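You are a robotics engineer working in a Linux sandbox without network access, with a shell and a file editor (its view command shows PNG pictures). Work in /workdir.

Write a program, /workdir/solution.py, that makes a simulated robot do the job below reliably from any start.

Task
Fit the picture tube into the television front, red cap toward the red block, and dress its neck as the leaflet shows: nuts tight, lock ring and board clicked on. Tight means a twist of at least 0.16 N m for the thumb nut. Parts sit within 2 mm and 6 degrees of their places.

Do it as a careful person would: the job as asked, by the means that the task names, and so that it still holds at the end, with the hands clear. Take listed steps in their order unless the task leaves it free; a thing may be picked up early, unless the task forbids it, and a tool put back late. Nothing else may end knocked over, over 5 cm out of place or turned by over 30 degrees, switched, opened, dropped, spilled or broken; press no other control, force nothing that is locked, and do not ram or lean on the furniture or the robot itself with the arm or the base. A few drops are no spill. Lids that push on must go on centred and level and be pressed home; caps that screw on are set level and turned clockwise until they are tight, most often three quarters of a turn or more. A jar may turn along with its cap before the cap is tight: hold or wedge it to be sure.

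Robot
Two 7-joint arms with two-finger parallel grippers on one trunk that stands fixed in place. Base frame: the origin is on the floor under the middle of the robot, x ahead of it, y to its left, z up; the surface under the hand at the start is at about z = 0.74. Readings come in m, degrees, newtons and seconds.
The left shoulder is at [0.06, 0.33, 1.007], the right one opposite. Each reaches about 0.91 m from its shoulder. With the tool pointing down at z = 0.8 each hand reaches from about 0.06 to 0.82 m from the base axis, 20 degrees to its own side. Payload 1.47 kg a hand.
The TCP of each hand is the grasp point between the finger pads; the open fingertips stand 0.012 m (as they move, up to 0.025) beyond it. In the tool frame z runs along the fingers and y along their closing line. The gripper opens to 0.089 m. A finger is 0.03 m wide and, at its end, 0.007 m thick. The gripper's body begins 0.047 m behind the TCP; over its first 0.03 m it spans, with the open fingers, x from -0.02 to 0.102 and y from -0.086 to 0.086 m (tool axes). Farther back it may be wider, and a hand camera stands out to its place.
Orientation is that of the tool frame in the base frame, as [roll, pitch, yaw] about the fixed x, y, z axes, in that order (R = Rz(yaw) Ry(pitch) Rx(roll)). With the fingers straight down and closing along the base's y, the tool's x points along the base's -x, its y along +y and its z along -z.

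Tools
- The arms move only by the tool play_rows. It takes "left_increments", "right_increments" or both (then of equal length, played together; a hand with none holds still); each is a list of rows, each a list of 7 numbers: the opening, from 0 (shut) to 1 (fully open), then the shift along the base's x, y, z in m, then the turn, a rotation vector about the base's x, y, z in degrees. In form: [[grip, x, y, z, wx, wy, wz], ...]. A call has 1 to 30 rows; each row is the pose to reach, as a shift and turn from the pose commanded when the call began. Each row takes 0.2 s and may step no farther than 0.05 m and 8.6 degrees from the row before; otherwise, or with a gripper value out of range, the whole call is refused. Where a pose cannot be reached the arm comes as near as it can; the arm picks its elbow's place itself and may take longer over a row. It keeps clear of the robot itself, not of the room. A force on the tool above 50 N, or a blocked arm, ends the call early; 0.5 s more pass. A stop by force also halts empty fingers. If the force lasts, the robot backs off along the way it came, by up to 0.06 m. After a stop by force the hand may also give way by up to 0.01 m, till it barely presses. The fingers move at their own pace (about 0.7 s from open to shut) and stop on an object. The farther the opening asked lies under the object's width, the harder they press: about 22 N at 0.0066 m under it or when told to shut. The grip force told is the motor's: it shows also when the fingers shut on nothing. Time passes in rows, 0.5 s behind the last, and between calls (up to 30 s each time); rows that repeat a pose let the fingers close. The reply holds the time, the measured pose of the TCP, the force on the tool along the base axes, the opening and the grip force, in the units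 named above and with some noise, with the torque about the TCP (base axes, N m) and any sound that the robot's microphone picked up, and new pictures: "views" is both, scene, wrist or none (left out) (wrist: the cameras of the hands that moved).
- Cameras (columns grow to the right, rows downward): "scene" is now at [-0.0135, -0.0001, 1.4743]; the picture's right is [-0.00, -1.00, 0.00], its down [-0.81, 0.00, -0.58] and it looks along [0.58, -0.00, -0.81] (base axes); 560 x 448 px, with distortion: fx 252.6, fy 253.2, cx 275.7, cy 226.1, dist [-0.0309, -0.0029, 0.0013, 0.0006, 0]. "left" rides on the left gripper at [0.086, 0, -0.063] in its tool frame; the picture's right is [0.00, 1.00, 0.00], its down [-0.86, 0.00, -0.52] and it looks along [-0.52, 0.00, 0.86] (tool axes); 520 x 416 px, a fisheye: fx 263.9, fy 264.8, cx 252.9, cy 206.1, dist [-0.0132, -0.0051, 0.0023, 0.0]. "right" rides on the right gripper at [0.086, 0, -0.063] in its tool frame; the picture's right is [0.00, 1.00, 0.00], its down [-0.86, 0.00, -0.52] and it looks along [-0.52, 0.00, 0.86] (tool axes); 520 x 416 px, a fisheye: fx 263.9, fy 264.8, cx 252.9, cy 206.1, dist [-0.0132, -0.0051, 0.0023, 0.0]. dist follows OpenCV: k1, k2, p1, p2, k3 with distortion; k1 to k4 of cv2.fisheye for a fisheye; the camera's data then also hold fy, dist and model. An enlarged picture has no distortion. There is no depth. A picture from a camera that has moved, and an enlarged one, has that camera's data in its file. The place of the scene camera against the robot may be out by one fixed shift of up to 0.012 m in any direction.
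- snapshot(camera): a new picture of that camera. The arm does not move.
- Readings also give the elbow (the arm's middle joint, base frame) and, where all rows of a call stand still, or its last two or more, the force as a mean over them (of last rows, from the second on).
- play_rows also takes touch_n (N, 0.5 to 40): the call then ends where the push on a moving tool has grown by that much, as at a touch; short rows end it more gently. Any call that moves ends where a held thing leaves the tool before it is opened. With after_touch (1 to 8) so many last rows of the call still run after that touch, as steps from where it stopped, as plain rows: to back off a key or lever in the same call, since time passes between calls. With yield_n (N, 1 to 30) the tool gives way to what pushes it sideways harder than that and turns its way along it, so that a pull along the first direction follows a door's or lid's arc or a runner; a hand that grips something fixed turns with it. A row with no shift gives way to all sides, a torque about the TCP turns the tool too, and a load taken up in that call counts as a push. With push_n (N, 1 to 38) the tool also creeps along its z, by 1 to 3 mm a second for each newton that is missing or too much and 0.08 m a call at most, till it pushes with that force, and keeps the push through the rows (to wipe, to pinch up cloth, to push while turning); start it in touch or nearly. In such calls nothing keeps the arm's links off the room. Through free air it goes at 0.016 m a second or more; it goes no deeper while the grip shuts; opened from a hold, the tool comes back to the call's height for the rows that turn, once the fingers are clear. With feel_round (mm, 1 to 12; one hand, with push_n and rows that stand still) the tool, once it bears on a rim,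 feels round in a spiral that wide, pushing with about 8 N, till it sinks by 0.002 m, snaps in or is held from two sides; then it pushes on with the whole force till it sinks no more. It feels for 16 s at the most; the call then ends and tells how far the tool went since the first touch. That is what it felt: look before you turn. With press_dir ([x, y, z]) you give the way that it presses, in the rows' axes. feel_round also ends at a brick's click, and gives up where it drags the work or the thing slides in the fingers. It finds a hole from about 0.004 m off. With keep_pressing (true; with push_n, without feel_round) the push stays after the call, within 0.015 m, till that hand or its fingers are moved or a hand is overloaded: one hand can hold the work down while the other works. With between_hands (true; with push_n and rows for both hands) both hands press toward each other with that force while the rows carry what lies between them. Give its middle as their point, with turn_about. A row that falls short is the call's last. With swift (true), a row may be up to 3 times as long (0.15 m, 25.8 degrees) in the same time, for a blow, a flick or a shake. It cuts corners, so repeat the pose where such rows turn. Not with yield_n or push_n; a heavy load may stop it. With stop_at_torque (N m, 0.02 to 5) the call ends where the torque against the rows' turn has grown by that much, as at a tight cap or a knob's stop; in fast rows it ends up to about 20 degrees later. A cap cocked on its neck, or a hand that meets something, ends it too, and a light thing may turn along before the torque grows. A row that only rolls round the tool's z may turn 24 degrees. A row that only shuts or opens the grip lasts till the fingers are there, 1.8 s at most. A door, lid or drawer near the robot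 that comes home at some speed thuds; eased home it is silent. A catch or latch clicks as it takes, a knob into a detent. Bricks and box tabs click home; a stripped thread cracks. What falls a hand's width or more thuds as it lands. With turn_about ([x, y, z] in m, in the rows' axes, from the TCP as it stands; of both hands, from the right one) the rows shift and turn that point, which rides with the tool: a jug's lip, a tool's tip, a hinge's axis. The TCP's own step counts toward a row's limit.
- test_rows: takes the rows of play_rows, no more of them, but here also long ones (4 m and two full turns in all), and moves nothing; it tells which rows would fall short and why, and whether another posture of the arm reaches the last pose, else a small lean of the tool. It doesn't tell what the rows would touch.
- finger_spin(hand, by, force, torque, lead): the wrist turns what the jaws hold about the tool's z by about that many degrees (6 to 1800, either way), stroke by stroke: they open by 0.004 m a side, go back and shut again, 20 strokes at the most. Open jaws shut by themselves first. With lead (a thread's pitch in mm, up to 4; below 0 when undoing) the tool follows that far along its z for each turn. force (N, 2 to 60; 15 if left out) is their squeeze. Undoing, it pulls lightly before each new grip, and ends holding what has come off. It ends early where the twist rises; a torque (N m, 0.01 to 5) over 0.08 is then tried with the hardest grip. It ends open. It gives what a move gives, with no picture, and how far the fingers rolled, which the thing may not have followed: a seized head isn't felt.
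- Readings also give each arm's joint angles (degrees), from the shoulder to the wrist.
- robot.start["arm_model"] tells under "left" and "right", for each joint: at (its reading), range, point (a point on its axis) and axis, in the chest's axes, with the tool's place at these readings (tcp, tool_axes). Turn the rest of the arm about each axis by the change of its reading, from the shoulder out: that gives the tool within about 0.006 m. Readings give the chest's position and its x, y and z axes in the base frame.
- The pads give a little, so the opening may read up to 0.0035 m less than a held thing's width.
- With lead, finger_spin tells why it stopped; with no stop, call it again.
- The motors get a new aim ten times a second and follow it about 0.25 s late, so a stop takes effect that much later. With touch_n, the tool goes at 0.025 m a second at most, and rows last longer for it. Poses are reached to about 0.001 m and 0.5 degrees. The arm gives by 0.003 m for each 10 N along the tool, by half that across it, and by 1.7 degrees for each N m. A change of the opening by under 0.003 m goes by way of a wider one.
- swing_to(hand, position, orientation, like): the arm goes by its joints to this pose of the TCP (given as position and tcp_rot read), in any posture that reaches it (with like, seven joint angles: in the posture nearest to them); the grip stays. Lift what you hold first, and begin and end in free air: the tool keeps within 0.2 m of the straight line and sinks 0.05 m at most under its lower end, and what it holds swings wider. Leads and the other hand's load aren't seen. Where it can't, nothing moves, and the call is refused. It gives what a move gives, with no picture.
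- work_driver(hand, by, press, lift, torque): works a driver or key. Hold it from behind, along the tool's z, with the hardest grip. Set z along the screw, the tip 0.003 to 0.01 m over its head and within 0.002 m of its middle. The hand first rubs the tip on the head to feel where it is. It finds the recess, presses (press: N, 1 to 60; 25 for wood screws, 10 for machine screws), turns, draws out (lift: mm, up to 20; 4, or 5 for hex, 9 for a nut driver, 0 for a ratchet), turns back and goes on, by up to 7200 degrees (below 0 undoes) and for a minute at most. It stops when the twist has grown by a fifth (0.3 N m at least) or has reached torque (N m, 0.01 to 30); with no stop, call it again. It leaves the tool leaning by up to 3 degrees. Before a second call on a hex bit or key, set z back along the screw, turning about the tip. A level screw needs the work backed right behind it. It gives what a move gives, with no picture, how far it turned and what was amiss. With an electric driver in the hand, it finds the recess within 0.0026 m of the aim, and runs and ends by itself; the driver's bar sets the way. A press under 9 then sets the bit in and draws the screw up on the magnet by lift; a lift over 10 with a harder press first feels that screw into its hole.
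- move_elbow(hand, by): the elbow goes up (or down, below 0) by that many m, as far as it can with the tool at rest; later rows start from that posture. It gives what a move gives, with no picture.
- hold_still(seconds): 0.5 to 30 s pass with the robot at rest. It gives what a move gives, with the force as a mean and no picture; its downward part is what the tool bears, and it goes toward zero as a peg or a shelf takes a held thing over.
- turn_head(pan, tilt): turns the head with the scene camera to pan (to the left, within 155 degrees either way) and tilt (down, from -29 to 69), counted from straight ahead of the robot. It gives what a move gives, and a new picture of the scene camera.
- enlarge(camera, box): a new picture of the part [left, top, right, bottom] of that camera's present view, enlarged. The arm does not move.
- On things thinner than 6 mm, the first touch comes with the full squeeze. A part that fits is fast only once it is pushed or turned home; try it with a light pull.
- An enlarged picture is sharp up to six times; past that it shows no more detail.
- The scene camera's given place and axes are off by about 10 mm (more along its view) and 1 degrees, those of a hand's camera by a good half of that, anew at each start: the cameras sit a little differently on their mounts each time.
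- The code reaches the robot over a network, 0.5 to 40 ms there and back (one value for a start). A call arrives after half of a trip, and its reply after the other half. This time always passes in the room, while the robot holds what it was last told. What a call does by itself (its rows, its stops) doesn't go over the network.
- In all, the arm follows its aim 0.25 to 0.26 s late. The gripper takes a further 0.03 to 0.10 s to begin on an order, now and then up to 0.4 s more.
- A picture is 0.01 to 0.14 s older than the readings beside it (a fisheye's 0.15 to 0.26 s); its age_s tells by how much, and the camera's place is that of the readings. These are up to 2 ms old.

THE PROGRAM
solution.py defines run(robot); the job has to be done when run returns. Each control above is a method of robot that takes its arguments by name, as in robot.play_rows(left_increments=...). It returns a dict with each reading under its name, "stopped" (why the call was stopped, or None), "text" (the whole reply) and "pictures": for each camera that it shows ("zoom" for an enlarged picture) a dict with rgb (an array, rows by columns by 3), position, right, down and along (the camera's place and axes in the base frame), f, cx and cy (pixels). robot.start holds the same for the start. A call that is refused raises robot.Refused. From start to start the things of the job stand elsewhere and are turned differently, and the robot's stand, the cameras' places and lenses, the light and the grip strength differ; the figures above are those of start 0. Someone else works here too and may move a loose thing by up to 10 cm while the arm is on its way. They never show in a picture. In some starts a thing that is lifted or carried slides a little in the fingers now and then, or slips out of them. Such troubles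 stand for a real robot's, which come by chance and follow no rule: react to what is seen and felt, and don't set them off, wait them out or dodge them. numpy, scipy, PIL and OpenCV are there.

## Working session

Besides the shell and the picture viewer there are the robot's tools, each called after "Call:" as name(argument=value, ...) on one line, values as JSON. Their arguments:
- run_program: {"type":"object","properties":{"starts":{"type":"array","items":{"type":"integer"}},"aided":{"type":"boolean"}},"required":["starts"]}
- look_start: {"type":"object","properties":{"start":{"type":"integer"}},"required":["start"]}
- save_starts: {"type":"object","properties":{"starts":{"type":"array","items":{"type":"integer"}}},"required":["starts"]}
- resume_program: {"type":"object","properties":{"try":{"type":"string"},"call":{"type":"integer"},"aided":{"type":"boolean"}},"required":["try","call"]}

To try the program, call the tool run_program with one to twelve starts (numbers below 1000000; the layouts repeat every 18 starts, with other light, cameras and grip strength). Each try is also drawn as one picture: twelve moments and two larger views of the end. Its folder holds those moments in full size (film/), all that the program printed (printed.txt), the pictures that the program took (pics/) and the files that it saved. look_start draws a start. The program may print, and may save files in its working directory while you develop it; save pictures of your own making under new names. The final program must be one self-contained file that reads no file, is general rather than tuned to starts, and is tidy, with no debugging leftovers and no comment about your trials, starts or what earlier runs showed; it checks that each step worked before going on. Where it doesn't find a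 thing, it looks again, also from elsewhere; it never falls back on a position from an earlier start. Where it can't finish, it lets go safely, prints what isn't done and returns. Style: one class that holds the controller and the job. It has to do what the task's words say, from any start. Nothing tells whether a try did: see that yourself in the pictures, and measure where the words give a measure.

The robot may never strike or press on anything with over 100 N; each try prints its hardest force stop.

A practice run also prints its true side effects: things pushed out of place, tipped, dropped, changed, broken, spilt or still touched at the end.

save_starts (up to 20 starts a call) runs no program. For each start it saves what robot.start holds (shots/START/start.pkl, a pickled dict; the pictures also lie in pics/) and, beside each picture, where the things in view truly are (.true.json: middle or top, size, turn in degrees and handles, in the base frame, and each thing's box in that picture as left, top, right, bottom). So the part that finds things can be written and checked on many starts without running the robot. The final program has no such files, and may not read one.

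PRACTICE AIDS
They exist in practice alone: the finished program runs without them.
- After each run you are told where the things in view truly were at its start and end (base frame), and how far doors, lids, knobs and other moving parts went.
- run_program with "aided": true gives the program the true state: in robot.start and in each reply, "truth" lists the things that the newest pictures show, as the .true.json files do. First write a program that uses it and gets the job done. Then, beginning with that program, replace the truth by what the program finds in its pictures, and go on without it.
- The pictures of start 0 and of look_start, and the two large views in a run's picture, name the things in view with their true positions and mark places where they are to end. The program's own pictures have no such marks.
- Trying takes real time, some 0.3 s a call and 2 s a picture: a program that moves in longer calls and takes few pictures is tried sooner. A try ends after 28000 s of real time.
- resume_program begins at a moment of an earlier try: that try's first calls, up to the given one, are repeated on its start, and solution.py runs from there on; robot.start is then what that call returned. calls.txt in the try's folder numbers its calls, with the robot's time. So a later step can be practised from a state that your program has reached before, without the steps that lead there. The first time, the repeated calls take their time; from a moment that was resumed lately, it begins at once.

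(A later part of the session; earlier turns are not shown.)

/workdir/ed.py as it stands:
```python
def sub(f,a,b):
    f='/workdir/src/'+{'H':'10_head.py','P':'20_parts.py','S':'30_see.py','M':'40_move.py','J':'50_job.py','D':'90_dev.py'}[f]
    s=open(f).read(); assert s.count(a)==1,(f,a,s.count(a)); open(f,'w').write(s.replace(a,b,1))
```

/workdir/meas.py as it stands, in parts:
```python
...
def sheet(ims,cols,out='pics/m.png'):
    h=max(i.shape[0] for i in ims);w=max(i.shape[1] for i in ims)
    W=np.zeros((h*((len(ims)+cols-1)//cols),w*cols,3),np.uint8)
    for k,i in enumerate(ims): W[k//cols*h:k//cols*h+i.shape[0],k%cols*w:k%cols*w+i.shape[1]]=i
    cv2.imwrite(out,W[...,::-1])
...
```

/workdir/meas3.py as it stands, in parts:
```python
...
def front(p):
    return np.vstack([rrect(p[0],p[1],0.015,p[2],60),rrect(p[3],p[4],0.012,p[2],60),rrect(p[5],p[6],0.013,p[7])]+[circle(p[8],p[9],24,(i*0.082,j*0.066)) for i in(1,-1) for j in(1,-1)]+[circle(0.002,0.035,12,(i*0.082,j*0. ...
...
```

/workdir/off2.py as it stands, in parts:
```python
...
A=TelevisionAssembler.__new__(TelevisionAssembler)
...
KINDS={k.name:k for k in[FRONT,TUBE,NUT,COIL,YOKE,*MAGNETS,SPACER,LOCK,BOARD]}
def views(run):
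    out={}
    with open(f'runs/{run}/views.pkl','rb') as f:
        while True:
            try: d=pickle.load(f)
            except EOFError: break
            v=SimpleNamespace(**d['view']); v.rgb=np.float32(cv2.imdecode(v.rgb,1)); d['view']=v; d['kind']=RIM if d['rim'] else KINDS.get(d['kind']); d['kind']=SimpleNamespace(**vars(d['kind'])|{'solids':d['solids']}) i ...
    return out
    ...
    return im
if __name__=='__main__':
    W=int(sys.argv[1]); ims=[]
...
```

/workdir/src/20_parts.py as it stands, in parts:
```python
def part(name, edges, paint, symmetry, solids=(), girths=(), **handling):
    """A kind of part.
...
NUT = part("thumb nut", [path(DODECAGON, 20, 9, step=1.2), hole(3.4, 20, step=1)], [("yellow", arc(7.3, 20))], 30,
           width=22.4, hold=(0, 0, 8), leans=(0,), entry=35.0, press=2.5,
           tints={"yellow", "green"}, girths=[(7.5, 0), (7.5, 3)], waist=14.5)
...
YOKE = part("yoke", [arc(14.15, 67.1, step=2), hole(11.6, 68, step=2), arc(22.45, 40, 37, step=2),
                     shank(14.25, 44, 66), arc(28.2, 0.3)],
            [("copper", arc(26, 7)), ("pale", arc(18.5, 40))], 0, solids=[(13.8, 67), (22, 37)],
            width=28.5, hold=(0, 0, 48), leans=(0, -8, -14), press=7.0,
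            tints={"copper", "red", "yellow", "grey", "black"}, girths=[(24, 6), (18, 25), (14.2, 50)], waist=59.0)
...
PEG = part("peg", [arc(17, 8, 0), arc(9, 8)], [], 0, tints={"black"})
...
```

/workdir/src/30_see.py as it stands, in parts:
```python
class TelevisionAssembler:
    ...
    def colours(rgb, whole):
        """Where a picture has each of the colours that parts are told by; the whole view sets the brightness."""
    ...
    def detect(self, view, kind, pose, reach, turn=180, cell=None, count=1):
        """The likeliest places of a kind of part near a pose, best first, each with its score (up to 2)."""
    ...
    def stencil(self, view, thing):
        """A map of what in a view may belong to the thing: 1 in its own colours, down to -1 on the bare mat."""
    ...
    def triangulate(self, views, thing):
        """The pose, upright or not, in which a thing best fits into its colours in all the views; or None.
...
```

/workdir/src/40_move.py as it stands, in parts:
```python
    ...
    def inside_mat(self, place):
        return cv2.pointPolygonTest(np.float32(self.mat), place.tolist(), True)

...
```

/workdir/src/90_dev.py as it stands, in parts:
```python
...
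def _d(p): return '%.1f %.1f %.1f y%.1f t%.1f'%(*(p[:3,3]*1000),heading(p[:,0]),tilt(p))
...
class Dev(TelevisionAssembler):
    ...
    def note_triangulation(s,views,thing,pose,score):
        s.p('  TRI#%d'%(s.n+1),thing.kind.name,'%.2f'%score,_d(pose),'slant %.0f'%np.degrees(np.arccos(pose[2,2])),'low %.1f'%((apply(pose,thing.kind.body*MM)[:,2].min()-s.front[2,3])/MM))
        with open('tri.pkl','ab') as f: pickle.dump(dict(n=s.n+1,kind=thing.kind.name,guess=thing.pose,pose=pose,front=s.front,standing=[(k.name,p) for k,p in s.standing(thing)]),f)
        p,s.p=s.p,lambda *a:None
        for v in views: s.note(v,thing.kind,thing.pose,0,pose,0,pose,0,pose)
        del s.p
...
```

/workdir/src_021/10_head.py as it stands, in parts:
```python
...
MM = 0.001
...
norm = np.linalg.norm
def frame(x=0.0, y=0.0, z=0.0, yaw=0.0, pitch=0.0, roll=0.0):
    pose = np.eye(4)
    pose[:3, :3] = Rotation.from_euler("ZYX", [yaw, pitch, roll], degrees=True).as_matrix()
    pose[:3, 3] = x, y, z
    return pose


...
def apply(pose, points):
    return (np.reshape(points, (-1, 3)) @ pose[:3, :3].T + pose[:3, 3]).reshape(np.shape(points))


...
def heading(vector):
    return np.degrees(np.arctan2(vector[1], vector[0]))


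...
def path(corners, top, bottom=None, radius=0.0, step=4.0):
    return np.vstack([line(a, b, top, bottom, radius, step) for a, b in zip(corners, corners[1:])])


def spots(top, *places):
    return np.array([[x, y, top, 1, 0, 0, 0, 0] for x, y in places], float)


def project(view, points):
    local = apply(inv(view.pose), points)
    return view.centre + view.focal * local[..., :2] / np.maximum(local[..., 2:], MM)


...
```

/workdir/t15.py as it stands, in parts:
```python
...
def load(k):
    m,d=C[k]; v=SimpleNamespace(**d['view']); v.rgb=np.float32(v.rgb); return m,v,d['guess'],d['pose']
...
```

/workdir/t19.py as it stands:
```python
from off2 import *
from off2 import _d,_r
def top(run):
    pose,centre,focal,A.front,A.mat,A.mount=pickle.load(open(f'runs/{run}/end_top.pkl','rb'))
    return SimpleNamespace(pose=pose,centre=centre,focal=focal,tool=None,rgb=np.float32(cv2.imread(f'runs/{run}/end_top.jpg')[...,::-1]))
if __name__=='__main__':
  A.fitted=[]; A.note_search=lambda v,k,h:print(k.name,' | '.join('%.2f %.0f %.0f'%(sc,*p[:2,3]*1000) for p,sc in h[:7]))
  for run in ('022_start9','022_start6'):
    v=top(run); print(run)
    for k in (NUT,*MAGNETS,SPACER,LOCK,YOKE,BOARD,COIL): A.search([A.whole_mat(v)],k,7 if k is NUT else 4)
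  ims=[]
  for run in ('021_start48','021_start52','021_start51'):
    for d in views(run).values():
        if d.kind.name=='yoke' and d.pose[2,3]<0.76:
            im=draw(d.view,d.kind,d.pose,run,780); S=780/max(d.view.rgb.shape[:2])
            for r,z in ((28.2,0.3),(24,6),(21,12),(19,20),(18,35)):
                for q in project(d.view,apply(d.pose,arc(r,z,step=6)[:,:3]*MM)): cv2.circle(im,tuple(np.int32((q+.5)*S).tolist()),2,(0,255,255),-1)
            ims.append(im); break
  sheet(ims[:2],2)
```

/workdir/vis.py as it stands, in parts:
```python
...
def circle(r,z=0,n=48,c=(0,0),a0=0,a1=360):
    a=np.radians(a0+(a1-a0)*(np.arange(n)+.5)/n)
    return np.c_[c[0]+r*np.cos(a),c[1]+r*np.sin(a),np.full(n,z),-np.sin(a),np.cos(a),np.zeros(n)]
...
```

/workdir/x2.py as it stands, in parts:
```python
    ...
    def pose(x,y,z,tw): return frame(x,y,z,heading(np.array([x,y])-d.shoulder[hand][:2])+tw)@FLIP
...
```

```bash
cd /workdir; cat runs/023_start3/printed.txt | head -20; for r in 023_start3 023_start12; do echo $r; grep -n "TRI\|TOPPLED\|set down\|!!\|search" runs/$r/log.txt | sed -n '11,$p' | cut -c1-220; done
cat > t22.py <<'EOF'
from off2 import *
from off2 import _d,_r
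KINDS['peg']=PEG
def tris(run):
    V=views(run); out=[]
    with open(f'runs/{run}/tri.pkl','rb') as f:
        while True:
            try: d=SimpleNamespace(**pickle.load(f))
            except EOFError: break
            d.views=[V[d.n+i].view for i in range(3)]; d.kind=KINDS[d.kind]; d.run=run; out.append(d)
    return out
def overlay(d,pose,W=260):
    ims=[]
    for v in d.views:
        p=apply(pose,np.array([0,0,d.kind.height/2*MM])); c=project(v,p); w=int((max(d.kind.radius,d.kind.height/2)*1.3+8)*MM*v.focal/norm(v.pose[:3,3]-p))*2
        im=cv2.resize(cv2.getRectSubPix(np.uint8(255*(v.rgb/255)**.7),(w,w),tuple(map(float,c))),(W,W))
        for q in project(v,apply(pose,d.kind.body[::2]*MM)): cv2.circle(im,tuple(np.int32(((q-c)*W/w+W/2-.5)*16).tolist()),10,(255,0,255),-1,cv2.LINE_AA,4)
        cv2.putText(im,'%s %d'%(d.run[9:],d.n),(3,14),0,.5,(255,255,0),1); ims.append(im)
    return ims
def redo(d):
    A.front=d.front; A.standing=lambda t:[(KINDS[k],p) for k,p in d.standing]; res=[]
    A.note_triangulation=lambda vs,t,p,s:res.extend([p,s])
    t=time.time(); A.triangulate(d.views,SimpleNamespace(kind=d.kind,pose=d.guess)); pose,score=res
    print(d.run,d.n,d.kind.name,'%.2f'%score,'mid',apply(pose,np.array([0,0,d.kind.height/2*MM]))*1000,'slant %.0f'%np.degrees(np.arccos(pose[2,2])),'dir %.0f'%heading(pose[:,2]),'low %.1f'%((apply(pose,d.kind.body*MM)[:,2].min()-A.front[2,3])/MM),'%.1fs'%(time.time()-t))
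    return pose
if __name__=='__main__':
    ims=[]
    for run in sys.argv[3:]:
        for d in tris(run):
            if any(k in d.kind.name for k in sys.argv[2].split(',')): ims+=overlay(d,redo(d) if sys.argv[1]=='r' else d.pose)
    sheet(ims,6)
EOF
python t22.py s nut,lock,yoke 023_start3 023_start12
```

```text
023_start3
11:  13.7   search board 1.46 437 435
33: 134.9   search picture tube 1.30 500 287 | 0.75 357 -334
47: 204.2   set down at 330.3 263.9 747.1 y90.0 t0.0 tw 104 tilt 60 [2.7, 19.6, 42.4, 137.6, -46.3, 88.6, 168.5]
48: 204.2 TOPPLED thumb nut 330.3 263.9 747.1 y90.0 t0.0
55: 240.6   set down at 354.7 314.8 747.1 y-90.0 t0.0 tw -87 tilt 60 [60.6, -46.0, -95.8, 150.4, 8.5, 56.3, -120.2]
56: 240.6 TOPPLED thumb nut 354.7 314.8 747.1 y-90.0 t0.0
61: 272.4   set down at 355.1 188.8 747.1 y60.0 t0.0 tw 86 tilt 50 [4.8, -14.3, 48.2, 145.3, -38.1, 69.7, 132.3]
62: 272.4 TOPPLED thumb nut 355.1 188.8 747.1 y60.0 t0.0
69: 302.9   !! left n1  at 330.2 365.3 923.5 y90.1 t60.1 err [0.3 0.7 0.4] F [-0.2, -0.6, 0.4] M [-0.03, -0.04, 0.04] w 38.0 J7 138 thud   []
70: 305.1   set down at 330.7 365.3 747.1 y90.0 t0.0 tw 83 tilt 60 [-10.3, -27.0, 41.0, 150.0, -36.3, 82.2, 128.5]
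71: 305.1 TOPPLED thumb nut 330.7 365.3 747.1 y90.0 t0.0
78: 344.6   set down at 329.7 -409.5 747.1 y-90.0 t0.0 tw -73 tilt 60 [-49.4, -36.3, 75.2, 161.0, -27.1, 53.6, 126.6]
79: 344.6 TOPPLED lock ring 329.7 -409.5 747.1 y-90.0 t0.0
84: 380.9   set down at 529.7 -210.0 747.1 y90.0 t0.0 tw 76 tilt 60 [-52.3, 22.2, 47.4, 122.5, 50.8, 62.3, -128.9]
85: 380.9 TOPPLED yoke 529.7 -210.0 747.1 y90.0 t0.0
89: 404.9 TOPPLED purple ring 415.1 -310.2 754.8 y0.2 t0.0
93: 423.6   !! right n1  at 397.6 -180.0 869.7 y0.2 t0.1 err [ 0.5 -0.8 -0.7] F [-0.6, 0.2, -0.6] M [0.01, 0.0, -0.03] w 56.9 J7 3 thud   []
94: 425.1 TOPPLED red ring 415.1 -170.2 754.8 y0.2 t0.0
98: 444.8   !! right n1  at 429.2 -233.4 931.4 y60.1 t0.4 err [-0.2 -0.4  0.8] F [0.8, 0.3, -0.2] M [0.01, 0.0, 0.0] w 55.2 J7 -57 thud   []
99: 446.3 TOPPLED spacer 415.4 -240.0 754.8 y0.0 t0.0
100: 451.7   search thumb nut 1.31 335 291 | 1.23 304 217 | 1.18 445 319 | 1.00 347 348
101: 451.7   search lock ring 1.54 325 -475 | 1.18 197 369 | 0.53 413 -247 | 0.36 410 -179
102: 451.7   search yoke 0.72 467 -72
103: 451.7   search purple ring 1.73 337 -252 | 1.50 423 -320
104: 451.7   search red ring 1.76 335 -324 | 1.61 403 -189
105: 451.7   search spacer 1.58 422 -247
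106: 481.1   TRI#31 thumb nut 0.73 327.8 266.0 758.7 y-19.2 t88.6 slant 89 low 0.6
107: 504.6   TRI#34 thumb nut 0.72 306.0 216.2 758.5 y-24.2 t89.6 slant 90 low 0.1
108: 526.5   TRI#37 thumb nut 0.71 423.1 311.6 758.7 y88.9 t88.5 slant 92 low -0.1
109: 548.9   TRI#40 thumb nut 0.69 339.6 334.8 770.0 y121.4 t18.1 slant 162 low 0.4
110: 575.2   TRI#43 lock ring 0.94 336.9 -459.4 749.0 y167.6 t5.0 slant 5 low 0.3
111: 595.8   TRI#46 yoke 0.18 441.7 -49.9 794.9 y138.5 t57.5 slant 123 low -0.1
112: 618.8   TRI#49 purple ring 0.79 340.1 -240.2 753.6 y179.5 t8.1 slant 8 low 3.7
113: 642.1   TRI#52 purple ring 0.71 426.5 -306.3 753.3 y0.0 t14.1 slant 14 low -0.0
114: 664.9   TRI#55 red ring 0.85 340.0 -310.3 754.7 y0.9 t3.0 slant 3 low 6.2
115: 687.4   TRI#58 red ring 0.81 406.0 -179.7 752.7 y-23.1 t16.8 slant 17 low -0.3
116: 710.2   TRI#61 spacer 0.83 424.7 -236.0 753.0 y10.7 t18.0 slant 18 low -0.1
023_start12
11:  13.6   search board 1.61 532 485
44: 188.7   set down at 443.4 236.9 747.1 y60.0 t0.0 tw 74 tilt 60 [45.2, 15.2, -4.0, 138.5, -65.7, 67.3, 151.7]
45: 188.7 TOPPLED thumb nut 443.4 236.9 747.1 y60.0 t0.0
50: 219.0   set down at 444.6 313.8 747.1 y-60.0 t0.0 tw -58 tilt 60 [64.5, -48.9, -91.5, 157.0, 30.9, 22.2, -117.6]
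51: 219.0 TOPPLED thumb nut 444.6 313.8 747.1 y-60.0 t0.0
56: 250.8   set down at 468.5 363.3 747.1 y60.0 t0.0 tw 56 tilt 50 [9.9, -10.9, 5.4, 148.3, -67.5, 52.2, 124.6]
57: 250.8 TOPPLED thumb nut 468.5 363.3 747.1 y60.0 t0.0
64: 284.0   !! left n1  at 443.9 412.9 923.7 y89.5 t60.1 err [0.2 0.  0.6] F [-0.5, 0.1, 0.1] M [0.01, -0.01, 0.0] w 38.0 J7 139 thud   []
65: 286.2   set down at 443.9 412.9 747.1 y90.0 t0.0 tw 77 tilt 60 [2.8, -4.2, 14.6, 134.2, -55.8, 82.1, 132.1]
66: 286.2 TOPPLED thumb nut 443.9 412.9 747.1 y90.0 t0.0
71: 323.9   set down at 418.6 -337.3 747.1 y-60.0 t0.0 tw -58 tilt 60 [11.3, -7.5, 17.7, 155.4, -72.4, 62.2, 143.3]
72: 323.9 TOPPLED lock ring 418.6 -337.3 747.1 y-60.0 t0.0
77: 360.2   set down at 418.9 -36.6 747.1 y90.0 t0.0 tw 51 tilt 60 [22.2, 0.2, -3.2, 142.3, 84.6, 55.5, -135.7]
78: 360.2 TOPPLED yoke 418.9 -36.6 747.1 y90.0 t0.0
82: 383.9 TOPPLED purple ring 515.2 -260.2 755.1 y0.3 t0.0
86: 403.5 TOPPLED red ring 440.3 -260.1 755.1 y0.2 t0.0
90: 422.9   !! right n1  at 529.6 -184.1 932.3 y29.9 t0.3 err [ 0.  -1.2  1.4] F [-0.7, 0.3, 0.0] M [-0.03, 0.0, -0.04] w 55.0 J7 -12 thud   []
91: 424.4 TOPPLED spacer 515.6 -189.9 755.1 y0.0 t0.0
92: 430.2   search thumb nut 1.30 448 250 | 1.27 451 335 | 1.24 450 300 | 1.03 464 435
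93: 430.2   search lock ring 1.47 368 -360 | 1.05 770 191 | 0.42 510 -259 | 0.36 509 -190
94: 430.2   search yoke 0.72 551 142
95: 430.2   search purple ring 1.68 443 -190 | 1.28 525 -232
96: 430.2   search red ring 1.75 517 -120 | 1.60 419 -239
97: 430.2   search spacer 1.59 530 -174
98: 459.1   TRI#28 thumb nut 0.79 448.4 246.2 767.8 y115.7 t4.0 slant 176 low 0.0
99: 481.9   TRI#31 thumb nut 0.78 459.2 338.7 770.0 y-7.6 t23.8 slant 156 low -0.0
100: 505.0   TRI#34 thumb nut 0.77 456.5 314.1 758.3 y173.4 t88.5 slant 88 low 0.1
101: 527.7   TRI#37 thumb nut 0.75 471.0 435.2 770.0 y-107.4 t25.6 slant 154 low 0.1
102: 553.4   TRI#40 lock ring 0.88 370.6 -362.2 760.5 y-54.9 t1.3 slant 179 low 0.0
103: 579.5   TRI#43 yoke 0.19 570.5 123.1 800.9 y-116.6 t50.0 slant 130 low -0.1
104: 604.2   TRI#46 purple ring 0.79 440.2 -190.0 753.4 y-179.7 t9.3 slant 9 low 3.0
105: 627.5   TRI#49 purple ring 0.72 527.1 -235.1 751.5 y-0.8 t12.4 slant 12 low 0.0
106: 649.8   TRI#52 red ring 0.89 515.2 -120.0 755.1 y0.2 t0.9 slant 1 low 7.7
107: 673.3   TRI#55 red ring 0.87 418.7 -239.0 752.0 y23.4 t14.5 slant 15 low -0.2
108: 696.1   TRI#58 spacer 0.93 532.0 -174.2 752.5 y178.1 t15.8 slant 16 low 0.1
```

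View /workdir/pics/m.png

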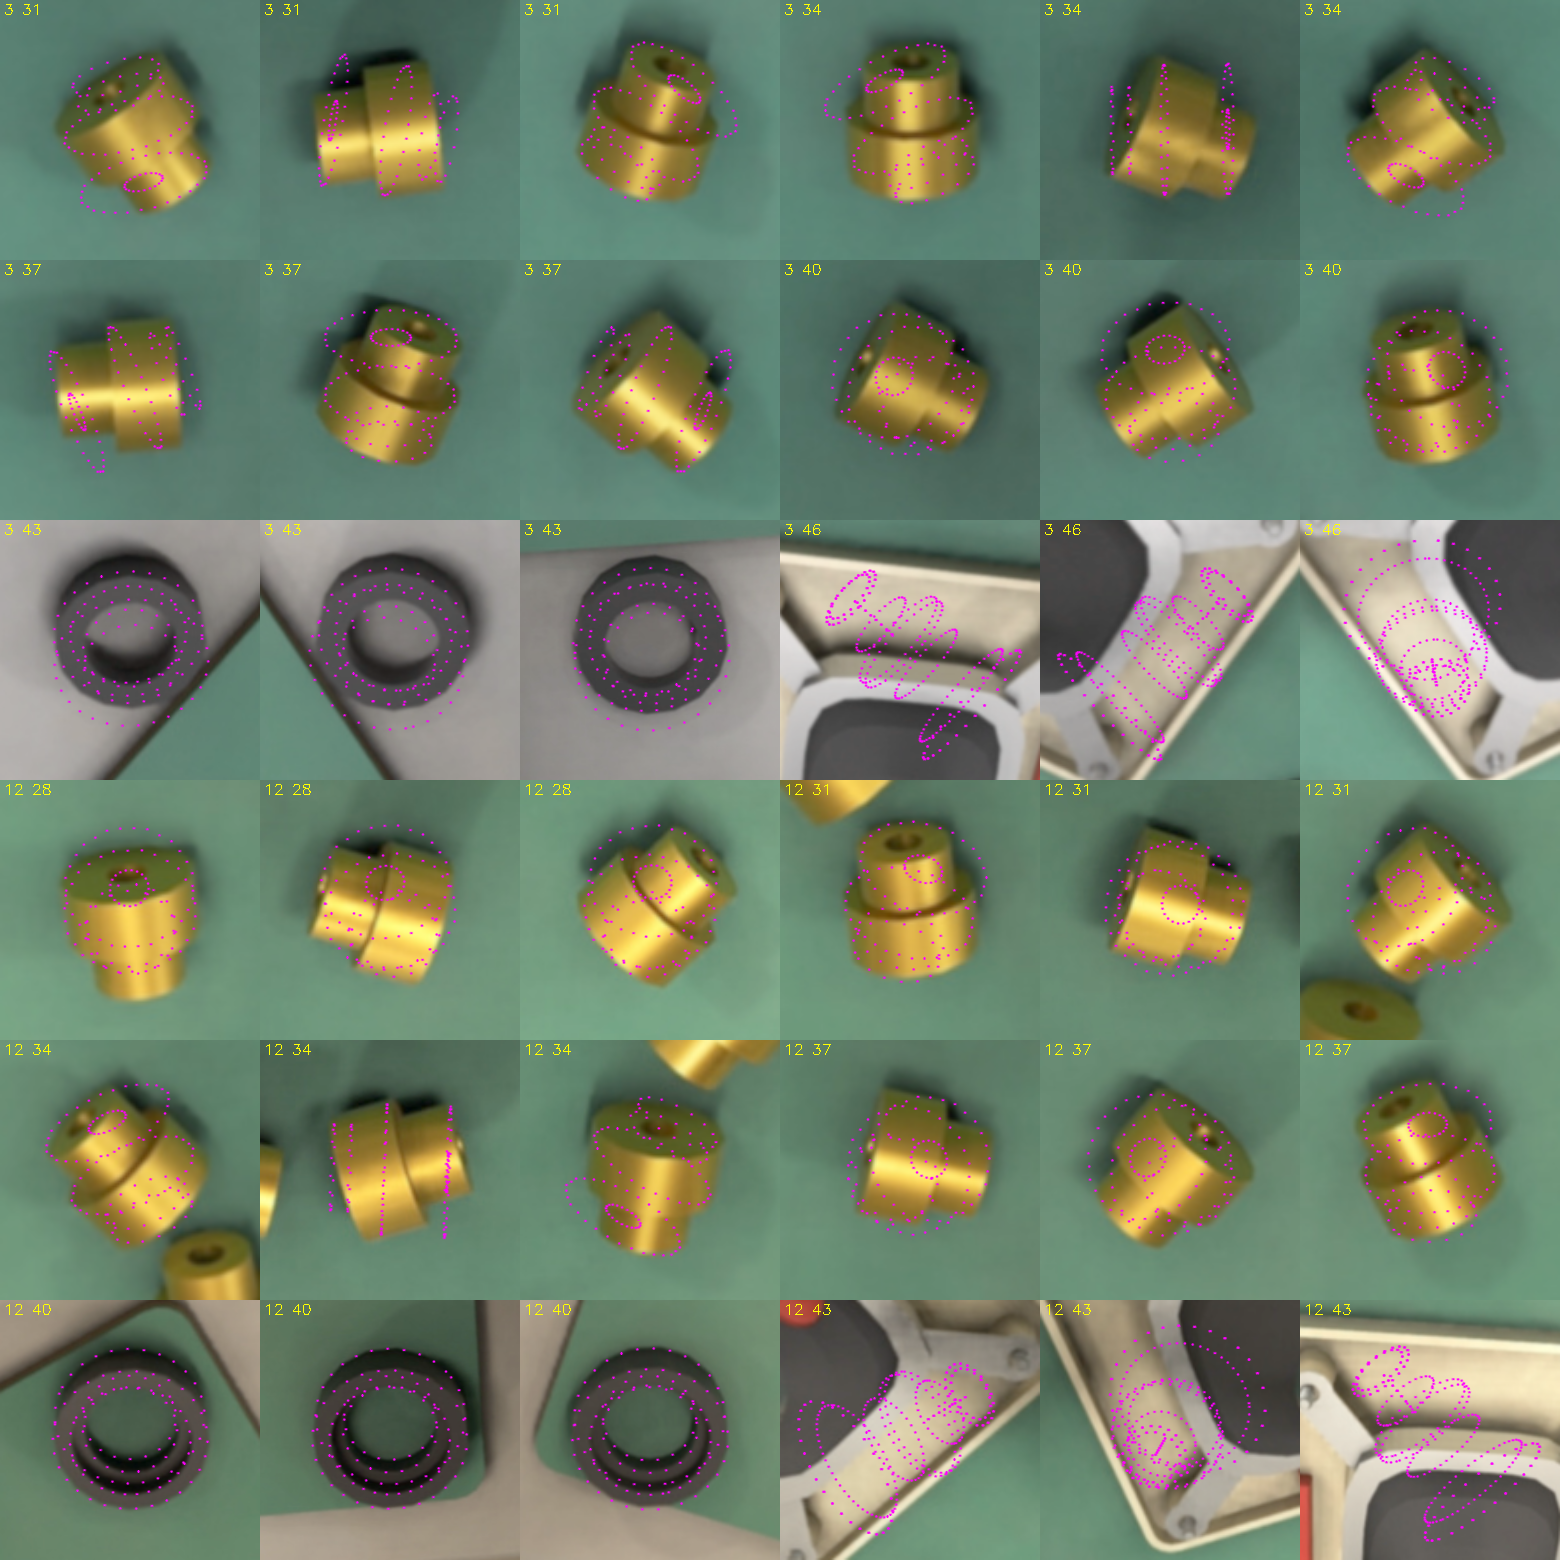

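```bash
cd /workdir && cat > t23.py <<'EOF'
from t22 import *
ims=[]
for run in sys.argv[2:]:
  for d in tris(run):
    if not any(k in d.kind.name for k in sys.argv[1].split(',')): continue
    A.front=d.front; A.standing=lambda t:[(KINDS[k],p) for k,p in d.standing]
    for v in d.views:
        st=A.stencil(v,SimpleNamespace(kind=d.kind)); p=apply(d.pose,np.array([0,0,d.kind.height/2*MM])); c=project(v,p); w=int((d.kind.radius*1.3+12)*MM*v.focal/norm(v.pose[:3,3]-p))*2
        for im in (np.uint8(v.rgb),cv2.cvtColor(np.uint8(st*127+128),cv2.COLOR_GRAY2RGB)): ims.append(cv2.resize(cv2.getRectSubPix(im,(w,w),tuple(map(float,c))),(195,195)))
sheet(ims[:48],8)
EOF
python t23.py nut 023_start3 023_start12
```

```text
(no output)
```

View /workdir/pics/m.png

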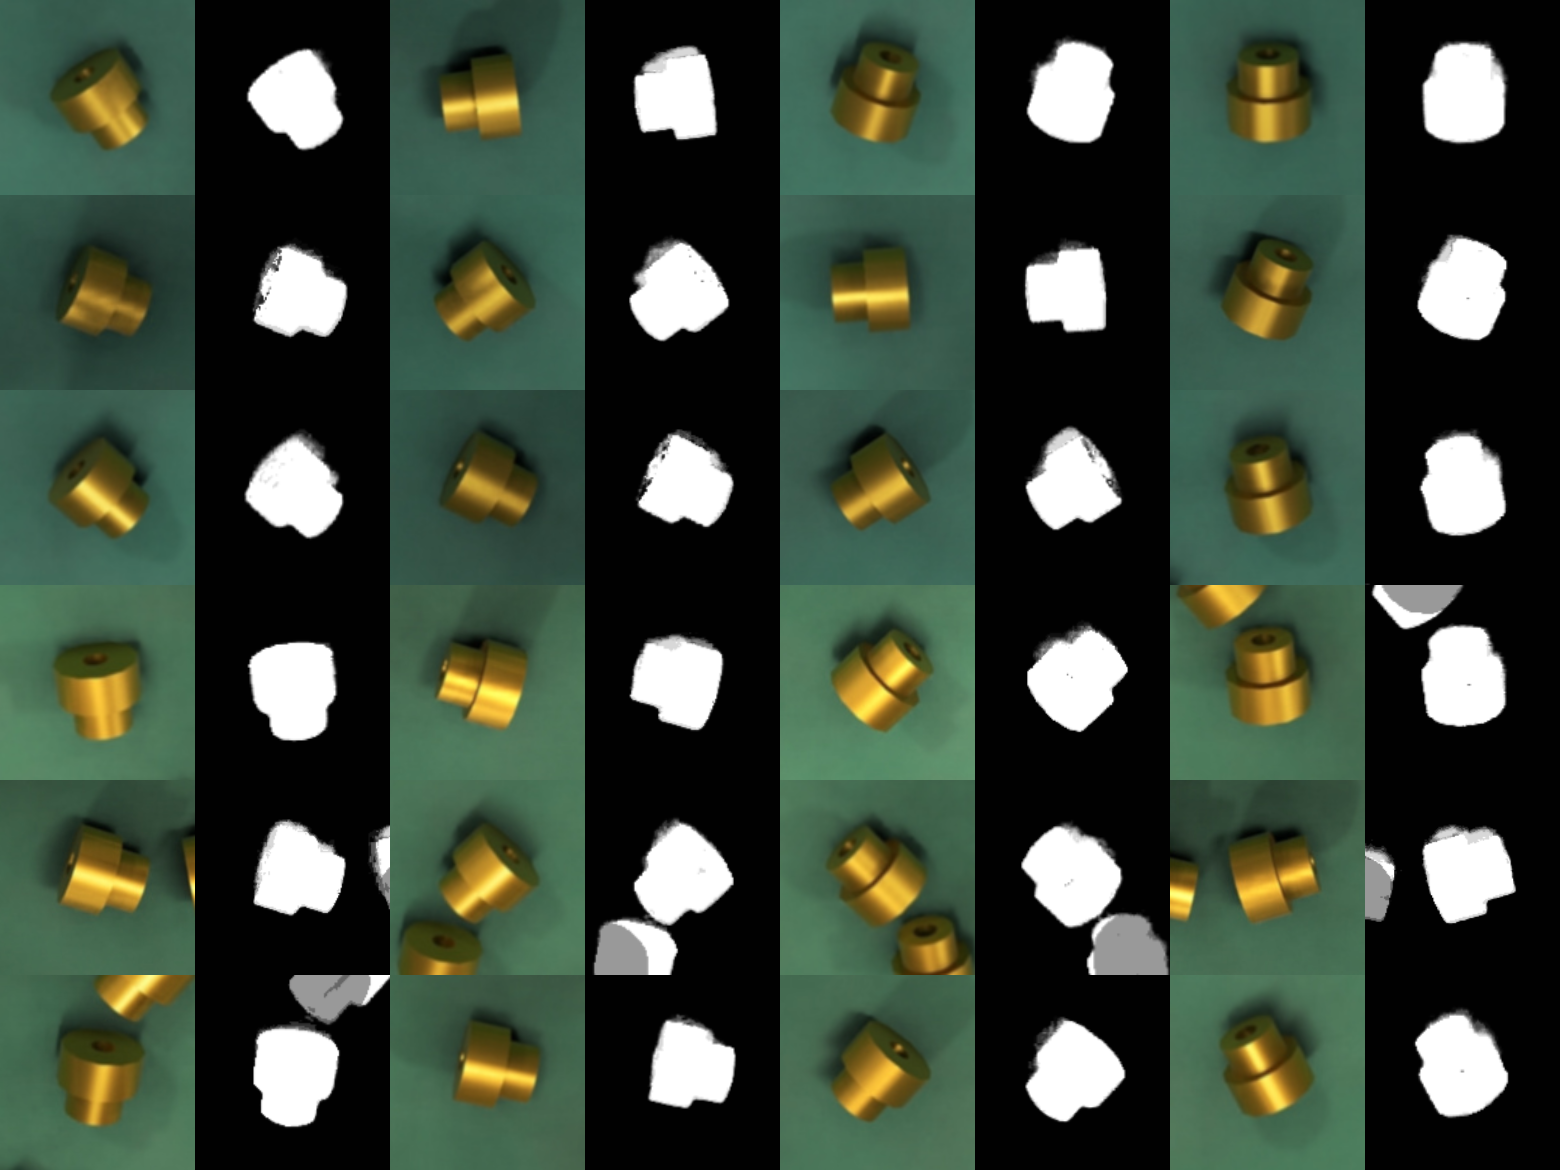

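```bash
cd /workdir && cat > e.py <<'EOF'
from ed import sub
sub('S','''            maps = [cv2.GaussianBlur(stencil, (0, 0), 0.5 * step * MM * view.focal / norm(guess - view.pose[:3, 3]))
                    for view, stencil in zip(views, stencils)]
''','''            blurs = [0.5 * step * MM * view.focal / norm(guess - view.pose[:3, 3]) for view in views]
            maps = [cv2.GaussianBlur(cv2.dilate(stencil, disc(1.2 * blur)), (0, 0), blur)
                    for stencil, blur in zip(stencils, blurs)]
''')
sub('H','''def nudged(''','''def disc(radius):
    return cv2.getStructuringElement(cv2.MORPH_ELLIPSE, (2 * round(radius) + 1,) * 2)


def nudged(''')
EOF
python e.py; python t22.py r nut,lock 023_start3 023_start12
```

```text
023_start3 31 thumb nut 0.72 mid [331.11 275.41 759.05] slant 87 dir 71 low 0.7 3.7s
023_start3 34 thumb nut 0.70 mid [300.95 207.08 761.  ] slant 156 dir 169 low 0.2 3.4s
023_start3 37 thumb nut 0.72 mid [433.35 311.38 758.43] slant 91 dir -3 low 0.0 3.4s
023_start3 40 thumb nut 0.69 mid [342.54 335.48 760.24] slant 161 dir 11 low 0.1 3.1s
023_start3 43 lock ring 0.94 mid [ 337.82 -460.26  755.45] slant 6 dir -31 low 0.1 2.8s
023_start12 28 thumb nut 0.79 mid [449.06 247.48 757.87] slant 177 dir -174 low 0.1 3.0s
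023_start12 31 thumb nut 0.79 mid [455.45 334.59 758.37] slant 93 dir 72 low -0.5 3.5s
023_start12 34 thumb nut 0.78 mid [456.22 302.3  758.61] slant 84 dir 104 low 0.3 3.6s
023_start12 37 thumb nut 0.76 mid [465.69 439.19 758.38] slant 90 dir -21 low -0.1 3.3s
023_start12 40 lock ring 0.94 mid [ 370.43 -362.23  753.61] slant 179 dir -105 low -0.1 3.7s
```

View /workdir/pics/m.png

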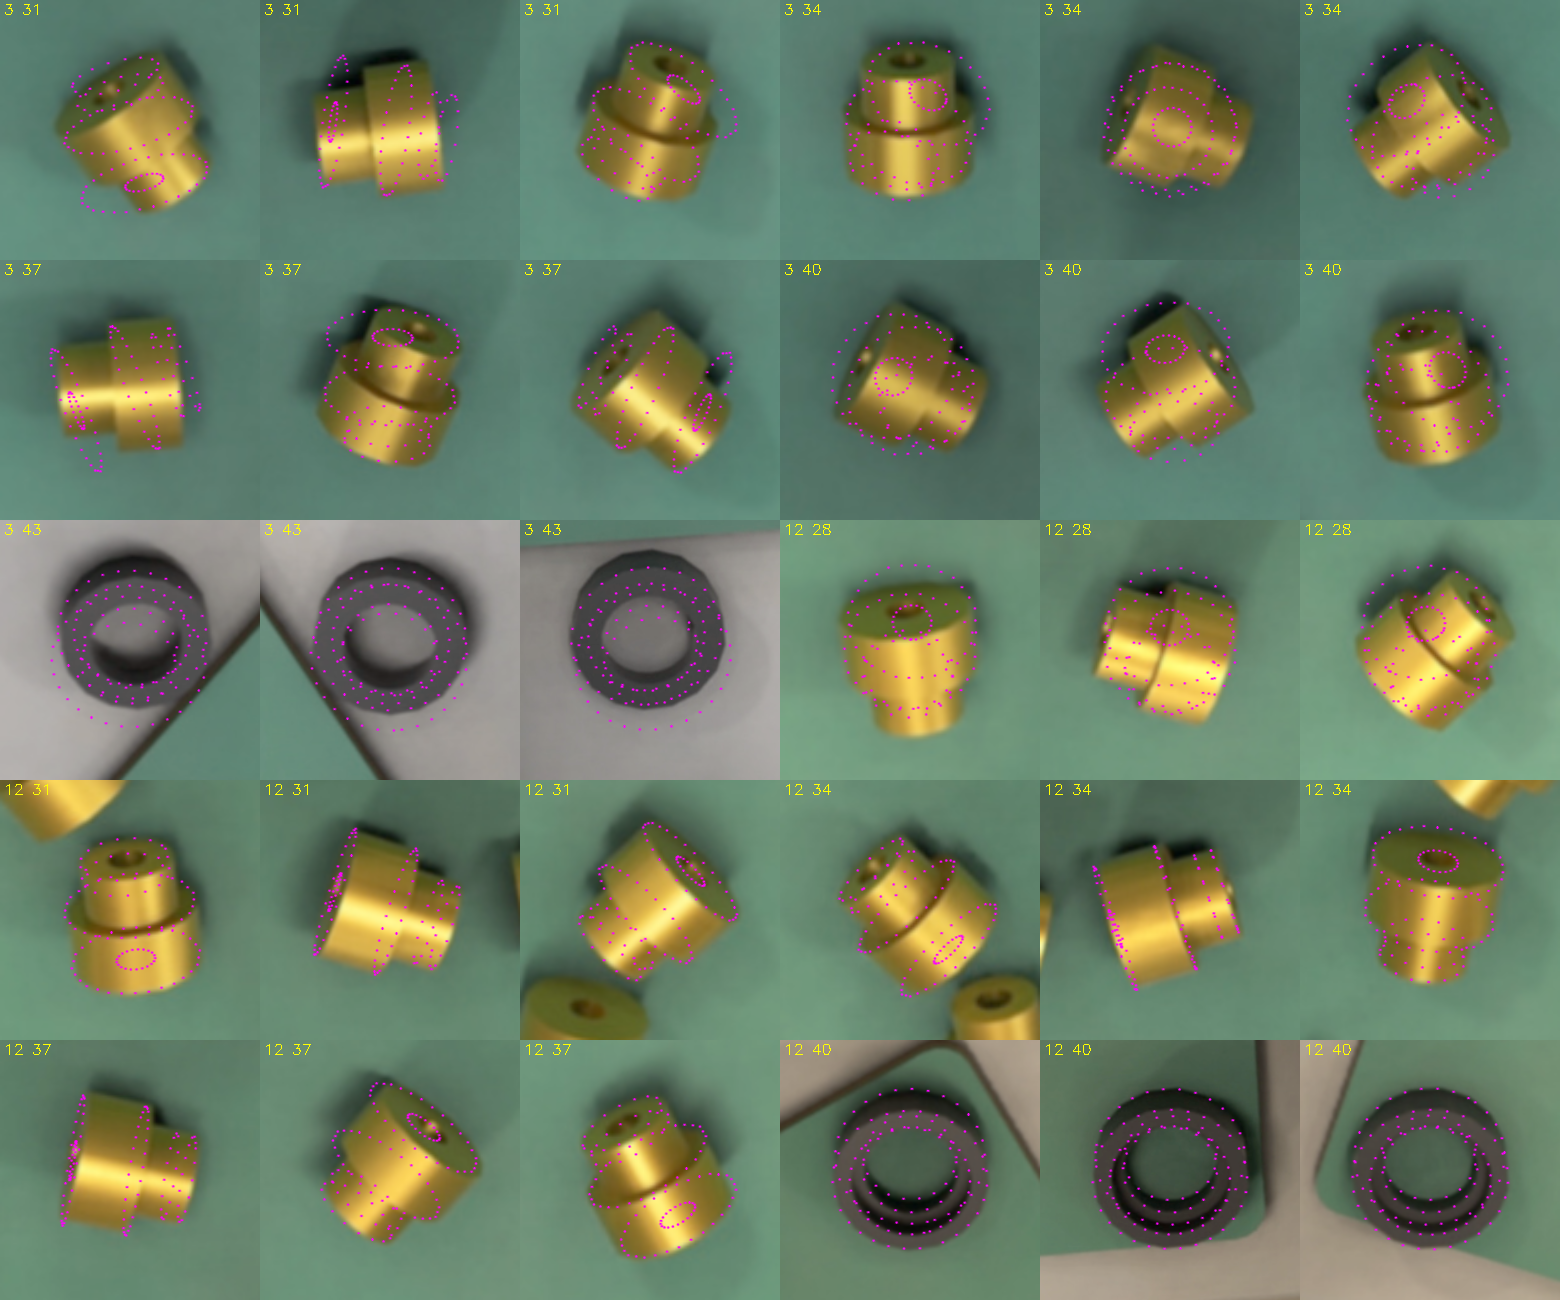

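```bash
cd /workdir && cat > e.py <<'EOF'
from ed import sub
sub('S','''            blurs = [0.5 * step * MM * view.focal / norm(guess - view.pose[:3, 3]) for view in views]
            maps = [cv2.GaussianBlur(cv2.dilate(stencil, disc(1.2 * blur)), (0, 0), blur)
                    for stencil, blur in zip(stencils, blurs)]
''','''            maps = [cv2.GaussianBlur(cv2.dilate(stencil, disc((0.5 * step + slack) * scale)), (0, 0), 0.4 * step * scale)
                    for stencil, scale in zip(stencils, scales)]
''')
sub('S','''        turns = Rotation.random(2048, random).as_matrix()
''','''        scales = [MM * view.focal / norm(guess - view.pose[:3, 3]) for view in views]
        slack = 0.6 if kind is NUT else 0.0
        turns = Rotation.random(2048, random).as_matrix()
''')
sub('S','''        guess, ground = apply(thing.pose, middle * MM), self.front[2, 3]
''','''        guess = apply(thing.pose, middle * MM)
        ground = self.front[2, 3] - (0 if self.inside_mat(guess[:2]) > 0.02 else MAT * MM)
''')
sub('P','''TABLE = 0.74
''','''TABLE = 0.74
MAT = 7.0
''')
sub('D','''front=s.front,standing''','''front=s.front,mat=s.mat,standing''')
EOF
python e.py; sed -i 's/    A.front=d.front; A.standing=lambda t:\[(KINDS\[k\],p) for k,p in d.standing\]; res/    A.mat=getattr(d,"mat",np.array([[.28,-.43],[.28,.5],[.75,.5],[.75,-.43]])); A.front=d.front; A.standing=lambda t:[(KINDS[k],p) for k,p in d.standing]; res/' t22.py; python t22.py r nut,lock,ring,spacer 023_start3 023_start12
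```

```text
023_start3 31 thumb nut 0.96 mid [330.86 277.92 758.43] slant 92 dir -89 low -0.3 3.7s
023_start3 34 thumb nut 0.96 mid [299.74 205.55 758.84] slant 94 dir 44 low 0.0 4.2s
023_start3 37 thumb nut 0.95 mid [435.03 310.22 758.37] slant 91 dir 159 low -0.2 3.6s
023_start3 40 thumb nut 0.94 mid [341.66 335.86 758.78] slant 94 dir -50 low -0.0 3.3s
023_start3 43 lock ring 0.95 mid [ 337.25 -460.67  748.44] slant 6 dir 44 low -6.9 3.6s
023_start3 49 purple ring 0.79 mid [ 340.09 -240.42  754.92] slant 10 dir -101 low 2.8 4.1s
023_start3 52 purple ring 0.71 mid [ 426.84 -306.13  754.63] slant 14 dir 24 low 0.0 3.7s
023_start3 55 red ring 0.85 mid [ 339.93 -310.32  755.66] slant 3 dir 163 low 5.9 3.2s
023_start3 58 red ring 0.82 mid [ 405.76 -179.94  754.39] slant 17 dir -131 low -0.2 3.3s
023_start3 61 spacer 0.84 mid [ 425.26 -235.75  754.69] slant 18 dir 24 low 0.0 3.0s
023_start12 28 thumb nut 0.99 mid [450.14 249.07 758.5 ] slant 88 dir -118 low 0.1 2.6s
023_start12 31 thumb nut 0.99 mid [455.3  334.47 759.09] slant 94 dir 73 low -0.1 2.6s
023_start12 34 thumb nut 0.99 mid [456.31 301.79 758.36] slant 90 dir 104 low 0.0 3.0s
023_start12 37 thumb nut 0.99 mid [465.35 438.64 758.65] slant 92 dir -25 low -0.1 3.4s
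023_start12 40 lock ring 0.93 mid [ 370.47 -362.31  753.82] slant 179 dir -78 low 0.1 3.2s
023_start12 46 purple ring 0.81 mid [ 440.09 -190.1   755.59] slant 5 dir -107 low 5.1 3.4s
023_start12 49 purple ring 0.73 mid [ 527.46 -234.76  753.02] slant 13 dir 68 low -0.1 3.7s
023_start12 52 red ring 0.89 mid [ 515.11 -120.04  756.59] slant 2 dir 78 low 7.2 3.6s
023_start12 55 red ring 0.87 mid [ 418.4  -238.77  753.26] slant 14 dir 143 low -0.2 3.5s
023_start12 58 spacer 0.94 mid [ 532.38 -173.81  753.76] slant 16 dir 45 low -0.0 3.6s
```

```bash
cd /workdir && python - <<'EOF'
from off2 import *
PAL=dict(mat=(0,90,60),red=(255,0,0),blue=(0,0,255),purple=(160,0,220),yellow=(255,230,0),green=(0,255,0),grey=(130,130,130),copper=(200,110,40))
ims=[]
for run,p in (('023_start3',(.534,-.206)),('023_start12',(.43,-.021))):
    im=cv2.imread(f'runs/{run}/drop_top.jpg')[...,::-1]; s=760/.734
    c=((.72-p[1])*s,(.9-p[0])*s-15)
    m=A.colours(np.float32(im),np.float32(im)); o=np.zeros(im.shape,np.uint8)
    for k,col in PAL.items(): o[m[k]]=col
    o[m['dark']]//=3
    for x in (im,o): ims.append(cv2.resize(cv2.getRectSubPix(np.ascontiguousarray(x),(180,180),c),(390,390)))
sheet(ims,4)
EOF
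```

```text
(no output)
```

View /workdir/pics/m.png

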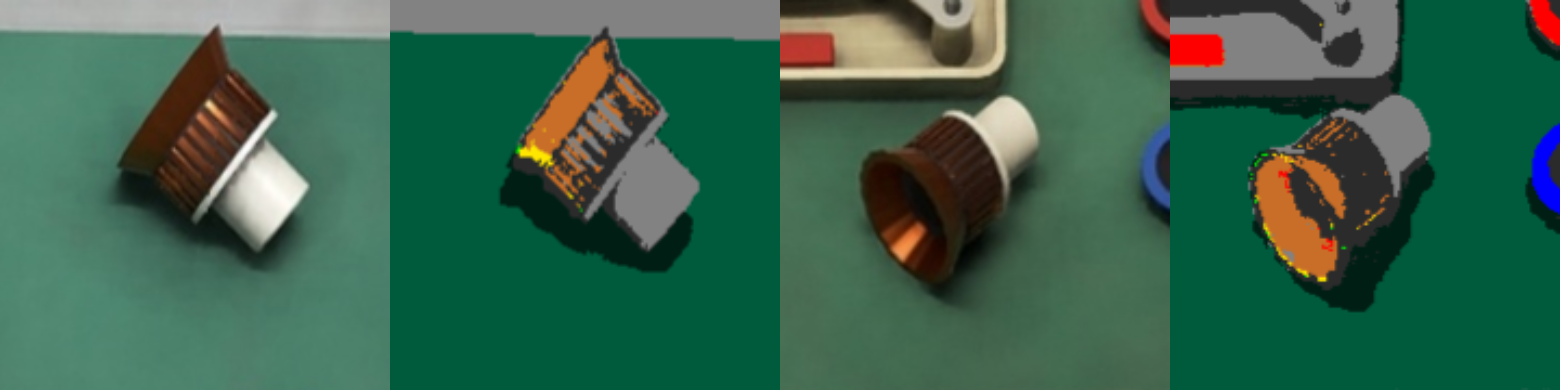

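```bash
cd /workdir && cat > e.py <<'EOF'
from ed import sub
sub('P','''MAGNETS = [''','''YOKE_ON_SIDE = part("yoke", [path([(-34, -30), (-22, -23), (5, -22), (5, -15), (34, -15), (34, 15), (5, 15), (5, 22),
                                   (-22, 23), (-34, 30)], 24)],
                    [("pale", spots(24, *product((14, 21, 28), (-8, 0, 8)))),
                     ("copper", spots(24, *product((-30, -24), (-16, -8, 0, 8, 16))))], 360)
MAGNETS = [''')
sub('P','girths=[(24, 6), (18, 25), (14.2, 50)]','girths=[(21, 12), (19, 30), (14.2, 50)]')
sub('J','''        for view, middle, reach in areas:
''','''        for (view, middle, reach), shape in product(areas, [kind] + [YOKE_ON_SIDE] * (kind is YOKE)):
''')
sub('J','self.detect(view, kind, level, reach, count','self.detect(view, shape, level, reach, count')
sub('S','''        slack = 0.6 if kind is NUT else 0.0
''','')
sub('S','disc((0.5 * step + slack) * scale)','disc((0.5 * step + 0.5) * scale)')
sub('S','0.003 * lowest','0.001 * lowest')
EOF
python e.py; python - <<'EOF'
from t19 import *
v=top('022_start9'); A.fitted=[];A.letdowns=[];A.pegs=[];A.note_search=lambda *a:0
for run in ('023_start3','023_start12'):
    v.rgb=np.float32(cv2.imread(f'runs/{run}/drop_top.jpg')[...,::-1]); t=time.time()
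    print([('%.2f'%s,_d(p)) for p,s in A.detect(v,YOKE_ON_SIDE,frame(.5,0,.747),(300,550),count=3)],time.time()-t)
import glob
for f in glob.glob('runs/02[0-3]*/top_1[0-9].jpg')+glob.glob('runs/02[0-3]*/top_[0-9].jpg'):
    v.rgb=np.float32(cv2.imread(f)[...,::-1]); print(f,[['%.2f %.0f %.0f'%(s,*p[:2,3]*1000) for p,s in A.detect(v,k,frame(.5,0,.747),(300,550),count=2)] for k in (YOKE,YOKE_ON_SIDE)])
EOF
python t22.py r nut,lock,ring,spacer 023_start3 023_start12
```

```text
023_start3 31 thumb nut 0.92 mid [330.71 278.   758.56] slant 92 dir -90 low -0.2 3.1s
023_start3 34 thumb nut 0.88 mid [299.58 205.65 758.73] slant 93 dir 42 low -0.0 2.9s
023_start3 37 thumb nut 0.86 mid [434.79 310.33 758.38] slant 90 dir 160 low -0.1 3.0s
023_start3 40 thumb nut 0.91 mid [341.8 336.  758.7] slant 92 dir -48 low 0.2 2.9s
023_start3 43 lock ring 0.97 mid [ 337.43 -459.2   747.12] slant 1 dir 149 low -6.6 2.7s
023_start3 49 purple ring 0.95 mid [ 340.03 -240.12  756.25] slant 1 dir -173 low 7.3 3.1s
023_start3 52 purple ring 0.96 mid [ 427.2  -305.9   755.08] slant 15 dir 25 low 0.0 3.1s
023_start3 55 red ring 0.96 mid [ 339.94 -310.23  756.89] slant 1 dir -147 low 7.8 2.9s
023_start3 58 red ring 0.97 mid [ 405.79 -179.78  754.29] slant 16 dir -136 low 0.0 3.2s
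023_start3 61 spacer 0.98 mid [ 425.55 -235.58  755.56] slant 20 dir 25 low 0.4 3.5s
023_start12 28 thumb nut 0.97 mid [450.13 249.18 758.52] slant 92 dir -120 low -0.1 3.3s
023_start12 31 thumb nut 0.95 mid [455.17 334.89 758.44] slant 91 dir 73 low -0.0 3.0s
023_start12 34 thumb nut 0.96 mid [456.24 301.91 758.32] slant 89 dir 105 low -0.0 3.0s
023_start12 37 thumb nut 0.96 mid [465.38 438.95 758.92] slant 94 dir -24 low -0.2 3.3s
023_start12 40 lock ring 1.00 mid [ 370.18 -362.24  753.7 ] slant 180 dir 113 low 0.0 3.3s
023_start12 46 purple ring 0.96 mid [ 440.31 -190.    757.17] slant 3 dir -124 low 7.7 3.4s
023_start12 49 purple ring 0.96 mid [ 527.3  -234.62  753.24] slant 13 dir 58 low 0.1 2.5s
023_start12 52 red ring 0.98 mid [ 515.12 -119.88  757.  ] slant 3 dir 144 low 7.3 2.6s
023_start12 55 red ring 0.99 mid [ 418.36 -238.53  753.31] slant 13 dir 136 low 0.1 3.4s
023_start12 58 spacer 0.99 mid [ 532.2  -173.92  754.35] slant 17 dir 46 low 0.1 2.9sTraceback (most recent call last):
  File "<stdin>", line 5, in <module>
NameError: name '_d' is not defined. Did you mean: 'id'?
```

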